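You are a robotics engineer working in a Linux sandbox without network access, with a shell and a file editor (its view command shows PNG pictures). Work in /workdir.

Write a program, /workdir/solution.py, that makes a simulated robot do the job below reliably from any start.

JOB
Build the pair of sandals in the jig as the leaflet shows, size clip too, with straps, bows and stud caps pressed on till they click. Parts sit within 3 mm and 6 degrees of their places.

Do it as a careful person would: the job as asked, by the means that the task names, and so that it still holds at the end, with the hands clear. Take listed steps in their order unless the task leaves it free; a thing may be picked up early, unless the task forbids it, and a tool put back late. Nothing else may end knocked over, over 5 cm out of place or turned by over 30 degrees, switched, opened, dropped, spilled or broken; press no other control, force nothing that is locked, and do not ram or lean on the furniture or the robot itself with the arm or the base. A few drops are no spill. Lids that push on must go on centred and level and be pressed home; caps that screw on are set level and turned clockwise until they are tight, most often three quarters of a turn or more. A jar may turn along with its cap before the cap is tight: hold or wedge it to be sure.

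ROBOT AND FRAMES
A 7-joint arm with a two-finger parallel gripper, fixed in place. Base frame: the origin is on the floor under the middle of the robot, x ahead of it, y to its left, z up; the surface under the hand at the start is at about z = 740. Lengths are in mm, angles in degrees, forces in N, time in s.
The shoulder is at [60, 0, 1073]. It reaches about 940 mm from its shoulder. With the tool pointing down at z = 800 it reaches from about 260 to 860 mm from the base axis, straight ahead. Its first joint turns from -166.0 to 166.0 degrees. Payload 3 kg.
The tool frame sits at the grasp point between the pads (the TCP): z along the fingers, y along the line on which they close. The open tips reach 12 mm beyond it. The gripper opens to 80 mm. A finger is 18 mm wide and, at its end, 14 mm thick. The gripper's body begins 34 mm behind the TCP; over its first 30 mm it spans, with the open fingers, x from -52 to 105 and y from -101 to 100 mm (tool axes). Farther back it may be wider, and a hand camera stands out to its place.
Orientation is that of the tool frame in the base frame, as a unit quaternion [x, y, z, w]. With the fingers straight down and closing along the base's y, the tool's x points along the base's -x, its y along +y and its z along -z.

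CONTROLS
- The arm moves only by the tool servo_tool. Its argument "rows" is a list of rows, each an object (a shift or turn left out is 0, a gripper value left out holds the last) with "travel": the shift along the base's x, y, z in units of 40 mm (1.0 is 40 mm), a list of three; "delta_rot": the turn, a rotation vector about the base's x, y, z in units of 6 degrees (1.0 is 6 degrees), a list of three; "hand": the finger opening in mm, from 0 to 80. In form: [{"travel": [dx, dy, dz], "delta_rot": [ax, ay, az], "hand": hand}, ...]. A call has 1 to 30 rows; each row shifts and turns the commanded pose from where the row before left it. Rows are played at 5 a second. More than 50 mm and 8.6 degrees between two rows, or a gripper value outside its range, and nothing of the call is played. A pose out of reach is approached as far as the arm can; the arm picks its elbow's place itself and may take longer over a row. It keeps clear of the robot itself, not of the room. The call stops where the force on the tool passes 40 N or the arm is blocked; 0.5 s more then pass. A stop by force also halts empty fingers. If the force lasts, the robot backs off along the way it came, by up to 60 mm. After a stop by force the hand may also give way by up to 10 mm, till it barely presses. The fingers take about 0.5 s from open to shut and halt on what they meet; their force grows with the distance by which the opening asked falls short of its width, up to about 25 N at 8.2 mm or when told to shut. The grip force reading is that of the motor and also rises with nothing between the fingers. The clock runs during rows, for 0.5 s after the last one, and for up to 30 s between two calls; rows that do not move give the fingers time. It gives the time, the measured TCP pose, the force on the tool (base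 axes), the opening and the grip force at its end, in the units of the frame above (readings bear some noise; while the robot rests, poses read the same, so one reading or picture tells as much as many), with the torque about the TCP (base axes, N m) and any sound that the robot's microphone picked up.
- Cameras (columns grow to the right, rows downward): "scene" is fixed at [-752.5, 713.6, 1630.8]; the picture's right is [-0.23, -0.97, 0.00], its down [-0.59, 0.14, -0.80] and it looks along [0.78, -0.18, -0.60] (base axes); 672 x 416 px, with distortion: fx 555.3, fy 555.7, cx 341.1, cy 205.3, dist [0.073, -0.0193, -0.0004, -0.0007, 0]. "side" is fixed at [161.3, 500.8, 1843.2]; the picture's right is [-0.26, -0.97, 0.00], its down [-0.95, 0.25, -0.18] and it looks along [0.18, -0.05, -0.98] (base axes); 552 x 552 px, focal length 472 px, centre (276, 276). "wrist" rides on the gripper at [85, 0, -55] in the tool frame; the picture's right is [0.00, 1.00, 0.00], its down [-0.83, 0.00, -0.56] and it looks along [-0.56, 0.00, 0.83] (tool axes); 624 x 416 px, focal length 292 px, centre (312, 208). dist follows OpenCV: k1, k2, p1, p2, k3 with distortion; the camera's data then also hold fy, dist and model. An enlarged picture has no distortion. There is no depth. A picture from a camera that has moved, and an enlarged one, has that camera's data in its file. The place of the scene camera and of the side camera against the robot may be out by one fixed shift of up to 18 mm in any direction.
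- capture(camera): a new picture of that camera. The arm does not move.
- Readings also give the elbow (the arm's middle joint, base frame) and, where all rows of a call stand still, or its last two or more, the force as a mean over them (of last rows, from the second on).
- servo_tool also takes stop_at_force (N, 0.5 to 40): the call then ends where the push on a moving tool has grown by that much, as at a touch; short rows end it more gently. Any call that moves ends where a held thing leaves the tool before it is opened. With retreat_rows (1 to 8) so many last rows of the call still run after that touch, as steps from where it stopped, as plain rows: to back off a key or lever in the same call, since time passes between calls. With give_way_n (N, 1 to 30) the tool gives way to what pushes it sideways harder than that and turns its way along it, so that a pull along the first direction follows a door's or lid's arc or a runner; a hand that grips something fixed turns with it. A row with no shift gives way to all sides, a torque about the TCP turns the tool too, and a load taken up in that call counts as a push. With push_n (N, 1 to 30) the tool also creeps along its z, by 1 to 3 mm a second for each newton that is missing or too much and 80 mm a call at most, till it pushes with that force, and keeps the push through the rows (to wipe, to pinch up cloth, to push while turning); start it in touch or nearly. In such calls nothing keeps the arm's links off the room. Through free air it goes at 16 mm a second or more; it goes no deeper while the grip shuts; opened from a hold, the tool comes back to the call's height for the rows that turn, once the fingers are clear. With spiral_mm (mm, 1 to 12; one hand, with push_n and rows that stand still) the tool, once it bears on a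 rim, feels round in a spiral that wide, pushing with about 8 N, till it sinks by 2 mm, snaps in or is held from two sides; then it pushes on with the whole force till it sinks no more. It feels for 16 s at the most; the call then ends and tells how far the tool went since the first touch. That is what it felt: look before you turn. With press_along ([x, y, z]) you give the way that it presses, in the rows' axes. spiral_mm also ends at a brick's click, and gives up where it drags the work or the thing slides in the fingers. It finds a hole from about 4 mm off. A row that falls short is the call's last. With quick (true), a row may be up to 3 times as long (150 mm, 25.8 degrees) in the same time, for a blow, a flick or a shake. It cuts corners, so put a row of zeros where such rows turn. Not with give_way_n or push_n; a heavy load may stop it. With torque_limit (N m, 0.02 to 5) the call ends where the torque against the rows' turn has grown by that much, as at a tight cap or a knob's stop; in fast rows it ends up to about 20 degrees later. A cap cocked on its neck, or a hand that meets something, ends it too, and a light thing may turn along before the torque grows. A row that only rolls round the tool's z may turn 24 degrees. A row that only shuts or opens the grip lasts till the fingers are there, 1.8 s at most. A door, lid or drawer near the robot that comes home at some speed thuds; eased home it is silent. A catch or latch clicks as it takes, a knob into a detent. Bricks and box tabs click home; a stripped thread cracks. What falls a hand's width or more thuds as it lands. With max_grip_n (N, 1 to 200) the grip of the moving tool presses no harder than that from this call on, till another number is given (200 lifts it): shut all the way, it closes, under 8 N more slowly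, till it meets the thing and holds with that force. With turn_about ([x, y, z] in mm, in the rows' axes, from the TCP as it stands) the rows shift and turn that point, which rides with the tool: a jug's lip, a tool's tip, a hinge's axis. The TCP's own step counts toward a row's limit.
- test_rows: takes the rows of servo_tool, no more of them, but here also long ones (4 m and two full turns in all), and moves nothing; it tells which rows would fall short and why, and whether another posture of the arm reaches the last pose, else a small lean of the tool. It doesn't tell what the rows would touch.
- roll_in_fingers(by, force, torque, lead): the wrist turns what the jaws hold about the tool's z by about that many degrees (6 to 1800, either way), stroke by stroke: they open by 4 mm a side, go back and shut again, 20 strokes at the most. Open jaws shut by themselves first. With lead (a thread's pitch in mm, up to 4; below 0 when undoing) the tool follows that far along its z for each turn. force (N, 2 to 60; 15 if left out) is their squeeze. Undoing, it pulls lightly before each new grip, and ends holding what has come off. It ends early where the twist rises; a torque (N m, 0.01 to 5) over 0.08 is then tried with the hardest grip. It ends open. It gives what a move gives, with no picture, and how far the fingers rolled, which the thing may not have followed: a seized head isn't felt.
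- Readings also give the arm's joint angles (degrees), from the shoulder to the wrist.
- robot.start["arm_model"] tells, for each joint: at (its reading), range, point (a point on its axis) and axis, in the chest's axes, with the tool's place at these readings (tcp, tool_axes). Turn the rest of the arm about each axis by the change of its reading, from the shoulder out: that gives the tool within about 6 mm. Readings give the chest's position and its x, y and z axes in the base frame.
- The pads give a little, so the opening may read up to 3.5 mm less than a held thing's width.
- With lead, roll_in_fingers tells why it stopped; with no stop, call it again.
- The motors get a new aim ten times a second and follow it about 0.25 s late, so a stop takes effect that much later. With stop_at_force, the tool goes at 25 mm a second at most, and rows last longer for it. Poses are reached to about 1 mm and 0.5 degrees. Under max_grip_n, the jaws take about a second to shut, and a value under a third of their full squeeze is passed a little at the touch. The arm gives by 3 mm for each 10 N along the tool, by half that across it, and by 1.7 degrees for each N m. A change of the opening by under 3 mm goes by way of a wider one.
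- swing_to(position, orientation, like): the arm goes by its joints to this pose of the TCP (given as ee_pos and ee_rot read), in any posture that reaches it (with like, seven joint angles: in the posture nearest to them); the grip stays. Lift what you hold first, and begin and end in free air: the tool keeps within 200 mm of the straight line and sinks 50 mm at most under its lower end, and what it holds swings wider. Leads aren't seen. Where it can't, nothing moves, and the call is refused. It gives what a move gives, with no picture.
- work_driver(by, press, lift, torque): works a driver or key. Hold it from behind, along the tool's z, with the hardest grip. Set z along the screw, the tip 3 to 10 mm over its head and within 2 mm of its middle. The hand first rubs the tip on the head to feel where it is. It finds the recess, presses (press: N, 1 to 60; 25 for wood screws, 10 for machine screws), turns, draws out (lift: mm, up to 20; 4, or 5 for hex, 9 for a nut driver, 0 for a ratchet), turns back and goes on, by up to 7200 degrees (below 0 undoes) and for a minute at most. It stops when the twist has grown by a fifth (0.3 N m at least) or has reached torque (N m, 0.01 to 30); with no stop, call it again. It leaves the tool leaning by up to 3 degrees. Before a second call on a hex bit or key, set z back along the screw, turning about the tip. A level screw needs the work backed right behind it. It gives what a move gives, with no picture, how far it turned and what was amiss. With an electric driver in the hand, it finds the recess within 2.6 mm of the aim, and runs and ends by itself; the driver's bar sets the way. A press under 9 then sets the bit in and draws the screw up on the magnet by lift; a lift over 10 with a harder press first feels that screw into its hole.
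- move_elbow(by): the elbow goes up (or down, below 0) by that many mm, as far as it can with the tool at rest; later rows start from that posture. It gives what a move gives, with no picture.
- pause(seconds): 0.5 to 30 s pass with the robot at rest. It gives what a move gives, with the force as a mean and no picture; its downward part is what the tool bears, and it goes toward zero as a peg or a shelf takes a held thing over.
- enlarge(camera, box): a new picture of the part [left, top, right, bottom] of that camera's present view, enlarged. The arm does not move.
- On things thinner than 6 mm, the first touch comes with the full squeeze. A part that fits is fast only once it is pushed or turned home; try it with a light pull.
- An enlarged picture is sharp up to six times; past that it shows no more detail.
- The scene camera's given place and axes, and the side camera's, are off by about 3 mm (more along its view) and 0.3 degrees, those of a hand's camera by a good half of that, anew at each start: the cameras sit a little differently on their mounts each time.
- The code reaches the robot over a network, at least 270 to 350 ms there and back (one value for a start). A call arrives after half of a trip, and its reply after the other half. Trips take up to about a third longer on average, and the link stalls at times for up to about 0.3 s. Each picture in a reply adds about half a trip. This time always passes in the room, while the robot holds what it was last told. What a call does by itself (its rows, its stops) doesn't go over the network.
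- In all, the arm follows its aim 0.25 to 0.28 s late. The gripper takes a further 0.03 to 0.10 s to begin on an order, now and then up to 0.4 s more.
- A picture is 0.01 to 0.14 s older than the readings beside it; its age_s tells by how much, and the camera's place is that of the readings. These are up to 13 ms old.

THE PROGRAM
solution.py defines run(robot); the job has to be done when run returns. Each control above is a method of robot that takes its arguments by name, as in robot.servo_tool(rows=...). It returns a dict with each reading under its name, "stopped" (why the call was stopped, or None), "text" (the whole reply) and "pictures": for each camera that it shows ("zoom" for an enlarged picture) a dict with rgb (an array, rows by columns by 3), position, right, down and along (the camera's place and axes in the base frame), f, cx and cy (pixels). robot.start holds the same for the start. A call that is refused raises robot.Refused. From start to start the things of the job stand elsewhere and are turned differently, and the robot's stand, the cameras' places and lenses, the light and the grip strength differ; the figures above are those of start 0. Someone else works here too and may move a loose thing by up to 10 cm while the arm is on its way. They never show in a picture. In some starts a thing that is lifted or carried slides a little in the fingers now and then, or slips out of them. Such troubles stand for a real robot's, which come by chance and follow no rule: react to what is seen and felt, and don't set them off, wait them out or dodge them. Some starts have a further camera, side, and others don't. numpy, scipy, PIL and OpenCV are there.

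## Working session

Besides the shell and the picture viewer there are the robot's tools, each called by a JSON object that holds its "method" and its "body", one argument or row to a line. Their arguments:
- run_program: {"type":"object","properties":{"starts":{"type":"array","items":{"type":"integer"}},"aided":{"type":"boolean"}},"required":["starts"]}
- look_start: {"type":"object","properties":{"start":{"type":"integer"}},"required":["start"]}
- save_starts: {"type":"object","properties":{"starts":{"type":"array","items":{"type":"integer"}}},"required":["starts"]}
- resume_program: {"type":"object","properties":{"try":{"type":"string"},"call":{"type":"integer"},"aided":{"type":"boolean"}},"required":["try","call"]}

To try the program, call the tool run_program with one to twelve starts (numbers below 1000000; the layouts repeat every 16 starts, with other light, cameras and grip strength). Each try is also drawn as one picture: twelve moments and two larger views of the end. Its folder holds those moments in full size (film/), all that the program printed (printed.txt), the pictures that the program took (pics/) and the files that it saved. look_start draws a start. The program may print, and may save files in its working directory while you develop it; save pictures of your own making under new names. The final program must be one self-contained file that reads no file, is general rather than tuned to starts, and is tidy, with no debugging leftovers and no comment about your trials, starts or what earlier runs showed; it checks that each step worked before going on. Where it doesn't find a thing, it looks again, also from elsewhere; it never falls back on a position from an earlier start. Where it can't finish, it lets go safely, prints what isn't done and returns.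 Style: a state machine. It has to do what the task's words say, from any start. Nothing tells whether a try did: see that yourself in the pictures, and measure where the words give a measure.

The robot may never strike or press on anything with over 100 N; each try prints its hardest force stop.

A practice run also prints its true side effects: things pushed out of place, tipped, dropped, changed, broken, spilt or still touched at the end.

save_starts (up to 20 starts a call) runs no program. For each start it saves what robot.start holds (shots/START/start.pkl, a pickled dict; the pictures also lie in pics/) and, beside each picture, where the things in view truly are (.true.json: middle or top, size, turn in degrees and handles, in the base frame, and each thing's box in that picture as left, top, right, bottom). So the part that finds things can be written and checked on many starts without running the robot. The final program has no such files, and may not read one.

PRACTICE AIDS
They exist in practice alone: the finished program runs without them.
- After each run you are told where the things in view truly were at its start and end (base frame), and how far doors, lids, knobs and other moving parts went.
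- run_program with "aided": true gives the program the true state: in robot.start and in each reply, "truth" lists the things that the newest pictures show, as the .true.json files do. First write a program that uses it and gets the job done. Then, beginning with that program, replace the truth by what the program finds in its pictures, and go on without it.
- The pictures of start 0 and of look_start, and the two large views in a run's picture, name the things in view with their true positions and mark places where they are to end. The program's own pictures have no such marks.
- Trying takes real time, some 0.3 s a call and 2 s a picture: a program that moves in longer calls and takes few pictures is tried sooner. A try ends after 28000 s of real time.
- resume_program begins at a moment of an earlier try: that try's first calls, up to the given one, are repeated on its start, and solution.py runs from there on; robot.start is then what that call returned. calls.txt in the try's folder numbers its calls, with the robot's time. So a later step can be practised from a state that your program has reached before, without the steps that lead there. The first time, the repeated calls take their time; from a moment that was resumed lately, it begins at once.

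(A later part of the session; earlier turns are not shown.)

```bash
cd /workdir && cat src/d_hand.py src/e_machine.py
```

```text
# ---------------------------------------------------------------- the hand

class Trouble(Exception):
    """A move did not go as it should."""


class Blocked(Trouble):
    """The hand, or what it holds, came down on something."""


class Hand:
    """Moves the tool and takes pictures; poses are kept in the frame of the hand camera's readings."""

    STILL = {'travel': [0, 0, 0]}
    GIVE = np.array([.15, .15, .4])  # mm for each newton

    def __init__(self, robot):
        self.robot, self.eye, self.arm = robot, Eye(), Arm(robot.start)
        self.offset, self.twist, self.pictures = np.zeros(3), np.zeros(3), 0
        self.held_width, self.snaps, self.pops, self.popped_at = None, 0, 0, np.zeros(3)
        self.note(robot.start)
        self.lens = self.register(robot.start['pictures']['wrist'])

    def note(self, reading):
        self.reading, self.opening = reading, reading['grip_width']
        self.measured = pose(reading['ee_pos'], Rotation.from_quat(reading['ee_rot']).as_matrix())
        self.frame = pose(self.offset) @ about(self.measured[:3, 3], turn(*self.twist)) @ self.measured

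    def listen(self, reply):
        """Counts the parts that are heard to click home and to come loose."""
        sounds = str(reply.get('heard'))
        self.snaps += sounds.count('snap')
        self.pops += sounds.count('pop')
        if 'pop' in sounds:
            self.popped_at = self.frame[:3, 3]
        return reply

    def register(self, picture):
        view = View(picture, self.eye, self.opening)
        self.pictures += 1
        gain = max(1 / self.pictures, .12)
        self.offset += gain * (view.tool[:3, 3] - self.measured[:3, 3] - self.offset)
        self.twist += gain * (turn_between(self.measured, view.tool) - self.twist)
        self.frame = view.tool
        return view

    def look(self, point=None, radius=None):
        """A picture; of just the surroundings of a point, if one is given."""
        size = self.lens.size
        middle, half = size / 2, size / 2
        if point is not None:
            local = apply(inv(self.frame @ CAMERA @ self.eye.mount), point)
            depth = max(local[2], 20)
            half = half * np.clip(self.lens.focal * radius * norm(local) / depth ** 2 / half[1], 1 / 6, 1)
            middle = np.clip(local[:2] / depth * self.lens.focal + self.lens.middle, half, size - half)
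        frame = np.round(np.r_[middle - half, middle + half]).astype(int).tolist()
        return self.register(self.listen(self.robot.enlarge(camera='wrist', box=frame))['pictures']['zoom'])

    def play(self, rows, **options):
        self.note(self.listen(self.robot.servo_tool(rows=rows, **options)))
        if self.held_width and self.opening < .5 * self.held_width:
            self.held_width = None
            raise Trouble('the part slipped from the fingers')
        return self.reading['stopped']

    def rows(self, frames):
        """Rows from the present pose through the frames, in whole millimetres as the arm takes them."""
        frames = np.array([self.frame, *frames])
        steps = np.diff(np.round(frames[:, :3, 3] - frames[0, :3, 3]), axis=0)
        return [{'travel': (step / 40).tolist(), 'delta_rot': (angle / 6).tolist()}
                for step, angle in zip(steps, turn_between(frames[:-1], frames[1:]))]

    def follow(self, corners, step=38., guard=None):
        """Goes straight from pose to pose. With a guard, tells whether that much force ended the move."""
        frames = [self.frame]
        for corner in corners:
            start = frames[-1]
            travel, angle = corner[:3, 3] - start[:3, 3], turn_between(start, corner)
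            count = int(np.ceil(max(norm(travel) / step, norm(angle) / 7.5, 1)))
            share = np.arange(1, count + 1)[:, None] / count
            frames += list(pose(share * travel) @ about(start[:3, 3], turn(*(share * angle).T)) @ start)
        frames = frames[1:] + frames[-1:]
        for first in range(0, len(frames), 30):
            if not self.near(frames[first], 46, 8.5):
                raise Trouble('the arm fell short')
            if self.play(self.rows(frames[first:first + 30]), **({'stop_at_force': guard} if guard else {})):
                if guard:
                    return True
                self.play([self.STILL] * 2)
                raise Trouble('the arm was stopped')
        return False

    def near(self, goal, distance, angle):
        return (abs(goal[:3, 3] - self.frame[:3, 3]).max() < distance
                and abs(turn_between(self.frame, goal)).max() < angle)

    def settle(self, goal):
        """Comes as near to a pose close by as the arm's steps allow."""
        for attempt in range(3):
            if self.near(goal, .55 + .12 * attempt, .3 + .08 * attempt):
                break
            self.follow([goal], 10)
        if not self.near(goal, 2, 1.5):
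            raise Trouble('the arm fell short')

    def travel(self, goal, terrain, load=None):
        """Goes up, over everything and down to the goal."""
        path = self.arm.sweep(self.frame, goal)
        floor = path[:, 2, 3] + terrain.lift_to_pass(path, load)
        line = np.linspace(max(path[0, 2, 3], floor[0]), max(path[-1, 2, 3], floor[-1]), len(path))
        heights = np.maximum(line, ndimage.maximum_filter1d(floor, 3))
        path[:, 2, 3] = np.minimum(np.maximum.accumulate(heights), np.maximum.accumulate(heights[::-1])[::-1])
        rise = [path[0]] * 2 if path[0, 2, 3] > self.frame[2, 3] + 1 else []
        self.follow([*rise, *path[1:]], 38 if load is None else 20)
        if not self.near(path[-1], 12, 6):
            raise Trouble('the arm fell short')
        self.raise_elbow()
        if path[-1, 2, 3] > goal[2, 3] + 1 and self.follow([goal], 5, guard=6):
            raise Blocked('something is in the way')

    def raise_elbow(self):
        """Brings the elbow back up if it has wandered to one side."""
        sideways = unit(np.cross(UP, self.arm.posture(self.frame).wrist[:3, 3] - self.arm.shoulder))
        if abs(sideways @ (self.reading['elbow'] - self.arm.shoulder)) > 90:
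            self.note(self.listen(self.robot.move_elbow(by=100)))

    def close_in(self, goal):
        """Creeps to a pose close by, and tells whether it got there before meeting anything."""
        for _ in range(3):
            if self.follow([goal], 1, guard=5) or self.near(goal, 1.3, 1):
                break
        return self.near(goal, 2.2, 1.5)

    def can_reach(self, goal):
        """Asks the robot whether it gets to the goal by way of a pose above it."""
        path = self.arm.sweep(shift(z=max(goal[2, 3] + 70 - self.frame[2, 3], 0)) @ self.frame, shift(z=70) @ goal)
        path = path[np.unique(np.linspace(0, len(path) - 1, 12).astype(int))]
        try:
            return 'would fall short' not in self.robot.test_rows(rows=self.rows([*path, goal]))
        except self.robot.Refused:
            return False

    def spread(self, opening):
        self.held_width = None
        if abs(opening - self.opening) > 3:
            self.play([{'hand': float(opening)}, self.STILL])

    def pinch(self, width):
        """Shuts the fingers and tells whether something of that width is between them."""
        self.play([{'hand': 0}, self.STILL, self.STILL])
        self.held_width = width if -4 < self.opening - width < 2.5 else None
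        return bool(self.held_width)

    def at_height(self, z):
        return shift(z=z - self.frame[2, 3]) @ self.frame

    def push(self, force, circling=False):
        """Pushes down evenly, if need be circling till the part sinks, then takes the push off."""
        options = {'spiral_mm': 3, 'stop_at_force': 20} if circling else {}
        self.play([self.STILL] * (3 if circling else 6), push_n=force, press_along=[0, 0, -1], **options)
        felt = np.array(self.reading['wrist_force'])
        if norm(felt) > 3:
            self.play([{'travel': (felt * self.GIVE / 40).tolist()}, self.STILL])

    def drag(self, way, force):
        """Bears down on something and draws it along."""
        strokes = self.rows(pose(np.linspace(0, way, 4 + int(norm(way) / 4))) @ self.frame)
        self.play([self.STILL] * 2 + strokes + [self.STILL] * 2, push_n=force, press_along=[0, 0, -1], stop_at_force=12)

    def rise(self, height, step=12., guard=None):
        return self.follow([pose(way_out(self.frame) * height) @ self.frame], step, guard)

    def aiming(self, camera, bearing, pitch):
        """Tool poses that put the camera at a place; a pitch of 34 degrees has it look straight down."""
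        tools = turn(z=bearing) @ DOWN @ turn(y=pitch)
        return pose(camera - apply(tools, CAMERA[:3, 3])) @ tools

    def within_reach(self, tool):
        """The pose, drawn toward easy reach as far as is needed."""
        offset = (tool[:3, 3] - self.arm.shoulder) * (1, 1, 0)
        tools = pose(np.outer(np.linspace(0, 1, 30), 500 * unit(offset) - offset)) @ tool
        return tools[np.argmax(self.arm.strain(tools) < 4)]

    def viewpoints(self, point, radius, count, terrain, variant=0):
        """Tool poses that show a point well, from directions as different as can be."""
        distance = 165 + .8 * radius + 15 * (variant % 3)
        around, slant, pitch, spin = grid(np.arange(0, 360, 30) + 11 * variant, (12, 24, 36, 46), (-12, 0, 15, 30),
                                          (-70, -35, 0, 35, 70))
        bearing = self.arm.bearing(point)
        sights = (turn(z=bearing + around) @ turn(y=slant))[:, :3, 2]
        tools = self.aiming(point + distance * sights, bearing + spin, pitch)
        x, y, z = apply(inv(tools @ CAMERA), point).T
        margin = radius / distance
        costs = self.arm.strain(tools) + ((slant - 34) / 10) ** 2 + abs(spin) / 50 + pitch ** 2 / 900
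        good = np.isfinite(costs) & (abs(x / z) < 1 - margin) & (y / z > margin - .68) & (y / z < .25 - .7 * margin)
        good[good] = terrain.lift_to_pass(tools[good]) < 0
        tools, sights = tools[good], sights[good]
        costs = costs[good] + 6 * terrain.hides(point, point + distance * sights)
        chosen = []
        for _ in range(min(count, len(tools))):
            last = chosen[-1] if chosen else self.frame
            best = np.argmin(costs + norm(turn_between(tools, last), axis=1) / 60)
            chosen.append(tools[best])
            costs = costs + 14 * np.exp(-(norm(sights - sights[best], axis=1) / .7) ** 2)
        return chosen


# ---------------------------------------------------------------- the state machine

class State(Enum):
    FIND_JIG = auto()
    CALIBRATE = auto()
    SURVEY = auto()
    CHOOSE = auto()
    LOCATE = auto()
    PICK = auto()
    SHOVE = auto()
    LAY_DOWN = auto()
    CARRY = auto()
    INSERT = auto()
    VERIFY = auto()
    PRESS_HOME = auto()
    RECENTRE = auto()
    RECOVER = auto()
    PARK = auto()
    DONE = auto()


def describe(step):
    return f"{'left' if step.side == LEFT else 'right'} {step.shape.name}"


def report(*words):
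    print(*words)


class Builder:
    """One method for each state; each does its work and gives the next state."""

    TABLE = 740.
    GOOD_FIT = .45
    TRIES_PER_STEP = 18
    CALIBRATION_VIEWS = ((0, 30, 0, 400), (-70, 5, 24, 300), (-60, 34, -22, 260), (0, 0, -26, 280), (0, 5, 26, 280),
                         (0, 30, 0, 240), (75, 34, 22, 260), (80, 5, -24, 300), (150, 30, 0, 330))
    NUDGES = ((0, 0), (0, 0), (0, 1.3), (0, -1.3), (1.3, 0), (-1.3, 0), (0, 0))

    def __init__(self, robot):
        self.robot, self.hand = robot, Hand(robot)
        self.bench = None
        self.loose, self.built, self.misses, self.unchecked = [], {}, [], []
        self.part = self.sighted = self.hold = self.pinched = self.in_hand = None
        self.to_seat = False
        self.tries = self.surveys = self.troubles = self.most_built = self.unheard = 0

    def run(self, state):
        while state is not State.DONE:
            try:
                state = getattr(self, state.name.lower())()
            except (Trouble, self.robot.Refused) as trouble:
                report(f'{state.name.lower()}: {trouble}')
                self.troubles += 1
                state = State.DONE if state is State.PARK else State.RECOVER if self.troubles < 40 else State.PARK
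        left = [describe(step) for step in STEPS if (step.shape, step.side) not in self.built]
        if self.unheard + self.clicks_owed > 0:
            left.append('a part that came loose and did not click again')
        report('Not done: ' + ', '.join(left) if left else 'Both sandals are built.')

    # ------------------------------------------------------------ what is known

    @property
    def step(self):
        return next((step for step in STEPS if (step.shape, step.side) not in self.built), None)

    @property
    def clicking(self):
        """The steps done so far whose parts click home."""
        return [step for step in STEPS if step.clicks and (step.shape, step.side) in self.built]

    @property
    def clicks_owed(self):
        """How many of the parts that stand in their places are, by ear, not fast."""
        return len(self.clicking) - self.hand.snaps + self.hand.pops - self.unheard

    def seat(self, step):
        """Where a step's part belongs, by the last sight of the part that takes it."""
        if step.host is JIG:
            return self.bench.jig @ step.seat
        if (step.host, step.side) in self.built:
            return self.built[step.host, step.side].frame @ step.seat
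        return self.seat(next(s for s in STEPS if s.shape is step.host and s.side == step.side)) @ step.seat

    def is_seated(self, step, frame):
        """Whether a step's part, lying so, is in its place. A stack of soles has some play in its pocket."""
        seat = self.seat(step)
        distance, angle = step.shape.apart(frame, seat)
        if not step.shape.side:
            return distance < 3 and angle < 8 if step.clicks else distance < 2 and angle < 5
        ends = apply(inv(seat) @ frame, [(0, -PIN_Y, 0), (0, PIN_Y, 0)])
        level = ends[:, 2].max() < 2 and np.ptp(ends[:, 2]) < 1.1
        return level and norm(ends.mean(0)[:2]) < (2.2 if step.host is JIG else 4.5) and angle < 4

    def terrain(self, without=None):
        parts = [part for part in [*self.loose, *self.built.values()] if part is not without]
        return Terrain(self.bench, self.hand.arm, parts)

    def planner(self):
        shape = self.part.shape
        step = min((step for step in STEPS if step.shape is shape), key=lambda step: (shape, step.side) in self.built)
        return Planner(self.terrain(self.part), shape, self.seat(step), self.hand.can_reach)

    def lookalikes(self, part):
        """The solids of other things that a part's outline could be mixed up with."""
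        return solids_of(other for other in [*self.loose, *self.built.values()]
                         if other is not part and other.shape.colour == part.shape.colour)

    def views_of(self, point, radius, count, part=None):
< truncated lines 318-431 >
...eturn State.PICK if self.part is sighted else State.LOCATE

    @staticmethod
    def crowds(part, other):
        return not part.shape.side and norm(part.middle - other.middle) < part.shape.radius + other.shape.radius + 25

    def locate(self):
        """Looks at the chosen part closely, to learn what it is and just how it lies."""
        part = self.part
        self.tries += 1
        views = self.views_of(part.middle, part.shape.radius + 14, 3, part)
        match = Search(views, self.bench, self.lookalikes(part)).identify(part)
        if match.score < self.GOOD_FIT:
            report(f'The {part.shape.name} is not where it was seen.')
            self.loose.remove(part)
            self.misses.append(part.middle)
            return State.SURVEY
        self.sighted = part if norm(match.shape.middle(match.frame) - part.middle) < 10 else None
        part.shape, part.frame, part.sure = match.shape, match.frame, True
        if part.hemmed_in:
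            finished = Terrain(self.bench, self.hand.arm, [Part(step.shape, self.seat(step)) for step in STEPS])
            part.hemmed_in = len(Planner(finished, part.shape, None, None).any_grips(part.frame)) < 4
        return State.CHOOSE

    def pick(self):
        hand, part, shape = self.hand, self.part, self.part.shape
        grip, self.to_seat = self.planner().choose(part.frame, self.to_seat)
        part.failures += 1
        if grip is None or part.failures % 4 == 0:
            report(f'There is no way to grip the {shape.name} as it lies.')
            return State.SHOVE if part.failures > 1 else State.CHOOSE
        self.hold, way = grip.hold, way_out(grip.tool)
        tips = apply(grip.tool, Terrain.fingers(grip.hold.opening))[:, 2].min()
        above = pose(way * (apply(part.frame, shape.corners)[:, 2].max() + 8 - tips) / way[2])
        hand.spread(grip.hold.opening)
        hand.travel(above @ grip.tool, self.terrain())
        hand.settle(above @ grip.tool)
        view = hand.look(part.middle, shape.radius + 10)
        if refine(shape, part.frame, [view], [.3] * 6, 1, [view.clear_of(self.lookalikes(part))]).score < .25:
            report(f'The {shape.name} has moved.')
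            return State.CHOOSE
        if hand.follow([pose(way * 3) @ grip.tool], 4, guard=6) or not hand.close_in(grip.tool):
            raise Trouble('the fingers met something')
        if not hand.pinch(grip.hold.width):
            hand.spread(grip.hold.opening)
            raise Trouble('the fingers did not get the part')
        self.pinched = self.in_hand = self.centred(inv(hand.frame) @ grip.tool @ inv(grip.grasp))
        self.loose.remove(part)
        if hand.rise(16, 3, guard=14):
            hand.spread(grip.hold.opening)
            raise Trouble('the part does not come free')
        return State.CARRY if self.to_seat else State.LAY_DOWN

    def shove(self):
        """Slides a part that cannot be gripped to where there is more room."""
        plan = self.planner().shove(self.part.frame)
        if plan:
            tool, way = plan
            if self.touch(tool, 2):
                self.hand.drag(way, 3)
                self.part.frame = pose((self.hand.frame - tool)[:3, 3] * (1, 1, 0)) @ self.part.frame
            self.hand.rise(30)
        return State.CHOOSE

    def centred(self, in_hand):
        """A part's pose in the tool frame once the pads have squared and centred it."""
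        axis = in_hand[:3, :3] @ self.hold.axis
        point = apply(in_hand, self.hold.point)
        return shift(y=-point[1]) @ about(point, turn(*tipping(axis, np.array([0, np.sign(axis[1]), 0])))) @ in_hand

    def measure_in_hand(self):
        """Looks how the part sits between the fingers; it may have slid or swung since the last look."""
        hand, shape = self.hand, self.part.shape
        view = hand.look(shape.middle(hand.frame @ self.in_hand), shape.radius + 8)
        clear = [view.clear_of(self.lookalikes(self.part), fingers=not shape.small)]

        def fit(in_hand, spread, reach):
            return refine(shape, view.tool @ in_hand, [view], spread, reach, clear, view.tool[:3, :3])

        point = apply(self.in_hand, self.hold.point)
        sight = unit((point - CAMERA[:3, 3]) * (1, 0, 1))
        ways = [np.cross(sight, (0, 1, 0))] + [sight] * (not shape.small)
        shifted = [self.in_hand] + [pose(length * way) @ self.in_hand for way in ways for length in (-4, 4)]
        swung = [about(point, turn(y=angle)) @ self.in_hand for angle in (-30, -12, 0, 12, 30)]
        best = fit(self.pinched, (.1, .4, .1, .3, .25, .7), 1.5)
        slide = .2 if shape.small else 2
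        for starts, swing, margin in ((shifted, .25, .08), (swung, 6, .25 if shape is CAP else .1)):
            spread = (slide, .4, slide, .4, swing, .8)
            slid = max((fit(start, spread, 4) for start in starts), key=lambda match: match.score)
            if slid.score > best.score + margin:
                best = slid
        if best.score > .3:
            self.in_hand = inv(view.tool) @ best.frame

    def carry_to(self, tool):
        self.hand.travel(tool, self.terrain(), apply(self.in_hand, self.part.shape.skin))

    def lay_down(self):
        """Lays the held part on a free piece of table, to be gripped anew."""
        hand, part = self.hand, self.part
        self.measure_in_hand()
        way = self.planner().lay_down([Grip(0, self.hold, hand.frame, inv(self.in_hand))], part.frame)
        tool = way.tool if way else part.frame @ inv(self.in_hand)
        frame = tool @ self.in_hand
        try:
            self.carry_to(shift(z=14) @ tool)
            self.measure_in_hand()
            tool = frame @ inv(self.in_hand)
            hand.follow([shift(z=10) @ tool], 5, guard=6)
            hand.follow([shift(z=-1) @ tool], 1, guard=3)
        except Blocked:
            hand.follow([shift(z=-15) @ hand.frame], 1, guard=3)
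        part.frame = hand.frame @ self.in_hand
        self.loose.append(part)
        self.let_go()
        part.failures = 0
        return State.CHOOSE

    def let_go(self):
        self.hand.spread(self.hold.opening)
        self.hand.rise(30)

    # ------------------------------------------------------------ seating

    def carry(self):
        """Brings the part over its seat, if the grip still allows it to be seated."""
        self.measure_in_hand()
        tool = self.planner().seated_tool(inv(self.in_hand), self.hold, 1.5)
        if tool is None:
            return State.LAY_DOWN
        self.carry_to(shift(z=self.step.depth + 12) @ tool)
        return State.INSERT

    def insert(self):
        """Lines the part up by sight and puts it in; where it won't go, lifts it and lines it up again."""
        hand, step, planner, snaps = self.hand, self.step, self.planner(), self.hand.snaps
        seat, self.unchecked = self.seat(step), [step.side]
        for attempt, nudge in enumerate(self.NUDGES, 1):
            self.measure_in_hand()
            tool = step.shape.twin_nearest(seat @ shift(*nudge), hand.frame @ self.in_hand) @ inv(self.in_hand)
            if np.isinf(planner.pressing_costs(tool[None], self.hold, 2.5)[0]):
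                break
            hand.settle(shift(z=step.depth + 4) @ tool)
            home = tool[2, 3]
            if self.set_on(home, attempt == len(self.NUDGES)) if step.shape.small else self.press_in(home):
                if step.shape is CLIP:
                    hand.settle(pose(seat[:3, 0] * self.astray(step)) @ hand.frame)
                self.part.frame = hand.frame @ self.in_hand
                self.count_in(self.part, hand.snaps > snaps)
                self.let_go()
                return State.VERIFY
            hand.follow([hand.at_height(home + step.depth + 8)], 3, guard=14)
        return State.LAY_DOWN

    def astray(self, step):
        """How far the held part has yet to go across the sandal to be in the middle of its seat."""
        return -(inv(self.seat(step)) @ self.hand.frame @ self.in_hand)[0, 3]

    def press_in(self, home):
        """Pushes a sole or strap down and, where it rides up, feels round; tells whether it went home."""
        hand, step, snaps = self.hand, self.step, self.hand.snaps
        touch, force = (3, 8) if step.clicks else (6, 10)

        def is_home():
            return hand.snaps > snaps if step.clicks else hand.frame[2, 3] < home + .45 * min(step.depth, 4)

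        hand.follow([hand.at_height(home - 4)], 1, guard=touch)
        if not is_home() and hand.frame[2, 3] > home + 1.3:
            hand.push(force - 2, circling=True)
        if not is_home() and hand.frame[2, 3] < home + .7 * step.depth:
            hand.push(force)
        return is_home()

    def set_on(self, home, circling):
        """Lowers a small part over its stud or band and tells whether it went on.

        It is not pressed while it is held, for the hand would then wrench the strap under it.
        """
        hand = self.hand

        def is_on():
            return hand.frame[2, 3] < home + 2.5

        for guard in (2.4, 4):
            if not is_on():
                hand.follow([hand.at_height(home + 1.2)], 1, guard=guard)
        if circling and not is_on():
            hand.push(4, circling=True)
        return is_on()

    def count_in(self, part, clicked):
        """Takes the present step for done, till a look at the sandal says otherwise."""
        step = self.step
        self.built[step.shape, step.side], part.clicked = part, clicked
        self.unchecked = [step.side, -step.side] if step is STEPS[-1] else [step.side]

    def verify(self):
        """Looks at a sandal: are its parts in their places, and just where do they stand now?"""
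        side = self.unchecked.pop(0)
        views = self.views_of(apply(self.bench.jig @ POCKET[side], (0, -3, 28)), 84, 2)
        steps = [step for step in STEPS if step.side == side and (step.shape, side) in self.built]
        soles = [step for step in steps if step.shape.side]
        for step in steps[max(len(soles) - 1, 0):]:
            shape, part, seat = step.shape, self.built[step.shape, side], self.seat(step)
            in_front = solids_of(other for other in self.built.values() if other is not part and not other.shape.side
                                 and (not shape.small or other.shape.colour == shape.colour))
            spread = (1, 1, .5, .3, .3, 1) if shape.side else (.3, .3, .2, 1, 1, 2)
            match = refine(shape, seat, views, spread, 4 if shape.side else 2, [view.clear_of(in_front) for view in views])
            seated = match.score > .35 and self.is_seated(step, match.frame)
            part.frame = match.frame if seated else seat
            if seated and shape.side:
                self.square_up(soles, match.frame)
            if not (seated or part.clicked and match.score > .15 or any(other.host is shape for other in steps)):
                report(f'The {describe(step)} is not in its place.')
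                self.loose.append(self.built.pop((shape, side)))
        if len(self.built) > self.most_built:
            self.most_built, self.tries = len(self.built), 0
        return State.CHOOSE

    def square_up(self, soles, top):
        """Notes a stack of soles as lying level in its pocket, right under the pose of the top one."""
        frame = self.bench.under(top)
        for step in soles:
            frame = frame @ shift(z=step.seat[2, 3])
            self.built[step.shape, step.side].frame = frame

    def press_home(self):
        """Presses on one part after another with the fingertips, till all that were loose have clicked."""
        def unlikeliness(key):
            part = self.built[key]
            return part.clicked, norm((part.middle - self.hand.popped_at)[:2]) + 45 * part.shape.small

        keys = sorted(((step.shape, step.side) for step in self.clicking), key=unlikeliness)
        unclicked = [key for key in keys if not self.built[key].clicked]
        for shape, side in 2 * (unclicked if len(unclicked) >= self.clicks_owed else keys):
            if self.clicks_owed > 0:
                pops, self.unchecked = self.hand.pops, list({side, *self.unchecked})
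                self.press_on(self.built[shape, side])
                if pops < self.hand.pops < 20:
                    return State.RECENTRE
        for key in unclicked:
            if self.clicks_owed > 0 and not self.built[key].clicked:
                report(f'The {key[0].name} does not click.')
                self.built[key].failures = 2
                self.loose.append(self.built.pop(key))
        self.unheard += max(self.clicks_owed, 0)
        return State.VERIFY

    def press_on(self, part):
        hand, snaps = self.hand, self.hand.snaps
        top = part.frame @ shift(z=part.shape.corners[:, 2].max())
        if self.touch(self.astride(top), part.shape.shoulders) and hand.snaps == snaps:
            hand.push(6)
        part.clicked |= hand.snaps > snaps
        hand.rise(30)

    def astride(self, spot):
        """The easier tool pose that has a fingertip on either side of a spot."""
        tools = spot @ turn(z=np.array([-90, 90])) @ DOWN @ shift(z=-TIP)
        return tools[self.hand.arm.strain(tools).argmin()]

    def touch(self, tool, opening):
        """Comes down gently to a pose and a little beyond, and tells whether the fingertips met anything."""
        hand, above = self.hand, shift(z=6) @ tool
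        hand.spread(opening)
        hand.travel(above, self.terrain())
        hand.settle(above)
        return hand.follow([shift(z=-20) @ hand.frame], 1, guard=2.4)

    def recentre(self):
        """Slides a sandal toward the middle of its pocket, for straps are jarred loose while it bears on the wall."""
        hand = self.hand
        side = RIGHT if apply(self.bench.to_jig, hand.popped_at)[0] > 0 else LEFT
        toe_end = shift(0, PIN_Y + 2, 5)
        spot = self.built[FOOTBED[side], side].frame @ toe_end
        inward = (self.bench.jig @ POCKET[side] @ toe_end - spot)[:3, 3] * (1, 1, 0)
        if self.touch(self.astride(spot), 12):
            hand.drag(3 * unit(inward), 4)
        hand.rise(60)
        return State.VERIFY

    # ------------------------------------------------------------ ending

    def recover(self):
        """After trouble: frees the hand and looks at everything afresh."""
        hand = self.hand
        hand.rise(40, 6, guard=20)
        if hand.held_width:
            return State.LAY_DOWN
        return State.FIND_JIG if self.bench is None else State.SURVEY if self.surveys else State.CALIBRATE

    def park(self):
        hand = self.hand
        if hand.held_width:
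            hand.follow([shift(z=self.bench.table - hand.frame[2, 3]) @ hand.frame], 2, guard=3)
            self.let_go()
        if self.bench:
            clear = self.bench.jig @ hand.aiming(np.array([0, -230, 330]), 90, 0)
            hand.travel(hand.within_reach(clear), self.terrain())
        return State.DONE


def run(robot):
    Builder(robot).run(State.FIND_JIG)
```

```bash
cd /workdir && sed -n 108,230p src/e_machine.py
```

```text
                         if other is not part and other.shape.colour == part.shape.colour)

    def views_of(self, point, radius, count, part=None):
        hand, terrain, views = self.hand, self.terrain(), []
        for tool in hand.viewpoints(point, radius, count, self.terrain(part), self.tries - 1):
            hand.travel(tool, terrain)
            hand.spread(80)
            views.append(hand.look(point, radius))
        return views

    # ------------------------------------------------------------ getting to know the bench

    def find_jig(self):
        hand = self.hand
        first = hand.arm.bearing(hand.frame[:3, 3])
        hand.spread(80)
        hand.rise(max(self.TABLE + 380 - hand.frame[2, 3], 1), 38)
        views = []
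        for bearing in first + np.array([0, 35, -35, 70, -70, 105, -105]):
            camera = hand.arm.shoulder * (1, 1, 0) + apply(turn(z=bearing), (450, 0, self.TABLE + 500))
            hand.follow(hand.arm.sweep(hand.frame, hand.aiming(camera, bearing, 18))[1:])
            views.append(hand.look())
            pixels = np.vstack([view.rgb[view.layer('open') > 0][::7] for view in views])
            bright = cv2.threshold(pixels[:, 0].copy(), 0, 1, cv2.THRESH_OTSU)[0]
            hand.eye.table_colour = np.median(pixels[pixels[:, 0] > bright], axis=0)
            match = find_jig(views[-1], self.TABLE)
            if match and match.score > .6 and sample(views[-1].layer('open'), views[-1].project(match.frame[:3, 3])):
                self.bench = Bench(match.frame)
                return State.CALIBRATE
        self.tries += 1
        return State.FIND_JIG if self.tries < 2 else State.PARK

    def calibrate(self):
        hand, jig, terrain, views = self.hand, self.bench.jig, self.terrain(), []
        middle = apply(jig, (0, 0, JIG_TOP))
        bearing = hand.arm.bearing(middle)
        for spin, pitch, aside, distance in self.CALIBRATION_VIEWS:
            sight = apply(turn(z=bearing + spin) @ DOWN @ turn(y=pitch + 10 - 34) @ turn(x=aside), UP)
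            hand.travel(hand.within_reach(hand.aiming(middle - distance * sight, bearing + spin, pitch)), terrain)
            views.append(hand.look(middle, 150 if views else 400))
        strips = apply(jig, np.column_stack(grid(range(-90, 91, 4), [*range(-200, -120, 4), *range(120, 160, 4)], 0)))
        pixels = views[0].project(strips)
        pixels = pixels[sample(views[0].layer('open'), pixels, False) > 0]
        hand.eye.table_colour = np.median(sample(views[0].rgb, pixels), axis=0)
        jig = calibrate(hand.eye, jig, views)
        if refine(JIG, jig, views, LEVEL, 1).score < .6:
            hand.eye.mount, self.bench = np.eye(4), None
            raise Trouble('the jig does not fit its pictures')
        self.bench = Bench(jig)
        return State.SURVEY

    def survey(self):
        """Looks over the whole bench, from other places each time, and lists the loose parts."""
        hand, bench, terrain, views = self.hand, self.bench, self.terrain(), []
        dx, dy, height = [(0, 0, 330), (40, -35, 350), (-45, 25, 310)][self.surveys % 3]
        stations = [(-330, -170, 20), (-110, -200, 20), (110, -150, 20), (330, -200, 20),
                    (420, 100, 15), (280, 20, 10), (110, -20, 10), (-90, 40, 10), (-250, 110, 15), (-380, -10, 10)]
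        for x, y, pitch in stations:
            tool = hand.aiming(np.array([x + dx, y + dy, height]), 90, pitch)
            hand.travel(hand.within_reach(bench.jig @ tool), terrain)
            hand.spread(80)
            views.append(hand.look())
        self.surveys += 1
        self.tries += 1
        bench.chart_table(views)
        self.loose = [part for family in FAMILIES for part in self.take_stock(family, views)]
        if self.surveys == 1:
            bench.chart_racks(self.loose)
        bench.chart_fixtures(views, [*self.loose, *self.built.values()])
        return State.CHOOSE

    def take_stock(self, family, views):
        """The loose parts of a family: those that still lie as they did, and the best matches for the others."""
        wanted = sum(step.shape in family and (step.shape, step.side) not in self.built for step in STEPS)
        built = solids_of(part for part in self.built.values() if part.shape in family)
        search = Search(views, self.bench, built)
        parts = [part for part in self.loose if part.shape in family and search.confirms(part)]
        for most_doubt in (-.6, np.inf):
            search = Search(views, self.bench, built + solids_of(parts))
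            matches = sorted(search.find(family, parts), key=self.doubt) if len(parts) < wanted else []
            parts += [Part(match.shape, match.frame, hemmed_in=match.shape.small and self.bench.near_jig(match))
                      for match in matches[:wanted - len(parts)] if self.doubt(match) < most_doubt]
        return parts

    def doubt(self, match):
        """A match counts for less far from the jig, and where a close look has found nothing."""
        middle = match.shape.middle(match.frame)
        remoteness = max(norm(middle - self.bench.jig[:3, 3]) - 430, 0) / 600
        return remoteness + .2 * sum(norm(middle - miss) < 20 for miss in self.misses) - match.score

    # ------------------------------------------------------------ picking

    def choose(self):
        """Takes the next step's part, after any that is in the way or that the sandals would shut in."""
        step, sighted, self.sighted = self.step, self.sighted, None
        if self.unchecked:
            return State.VERIFY
        if self.clicks_owed > 0:
            return State.PRESS_HOME
        if step is None or self.tries > self.TRIES_PER_STEP:
            return State.PARK
        kin = [part for part in self.loose
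               if part.shape is step.shape or part.shape in family_of(step.shape) and not part.sure]
        if not kin:
            return State.SURVEY
        wanted = min(kin, key=lambda part: (part.failures + 1.5 * (part.shape is not step.shape), part is not sighted,
                                            norm(part.middle - self.seat(step)[:3, 3])))
        if wanted is sighted and self.is_seated(step, wanted.frame) and wanted.failures < 2:
            self.loose.remove(wanted)
            self.count_in(wanted, clicked=False)
            return State.VERIFY
        in_way = [part for part in self.loose if part is not wanted and part.failures < 4
                  and (self.bench.on_jig(part) or wanted.failures > 1 and self.crowds(part, wanted)
                       or part.hemmed_in and step.shape is TOE_STRAP)]
        self.to_seat = not in_way
        self.part = in_way[0] if in_way else wanted
        return State.PICK if self.part is sighted else State.LOCATE

    @staticmethod
    def crowds(part, other):
        return not part.shape.side and norm(part.middle - other.middle) < part.shape.radius + other.shape.radius + 25

    def locate(self):
```

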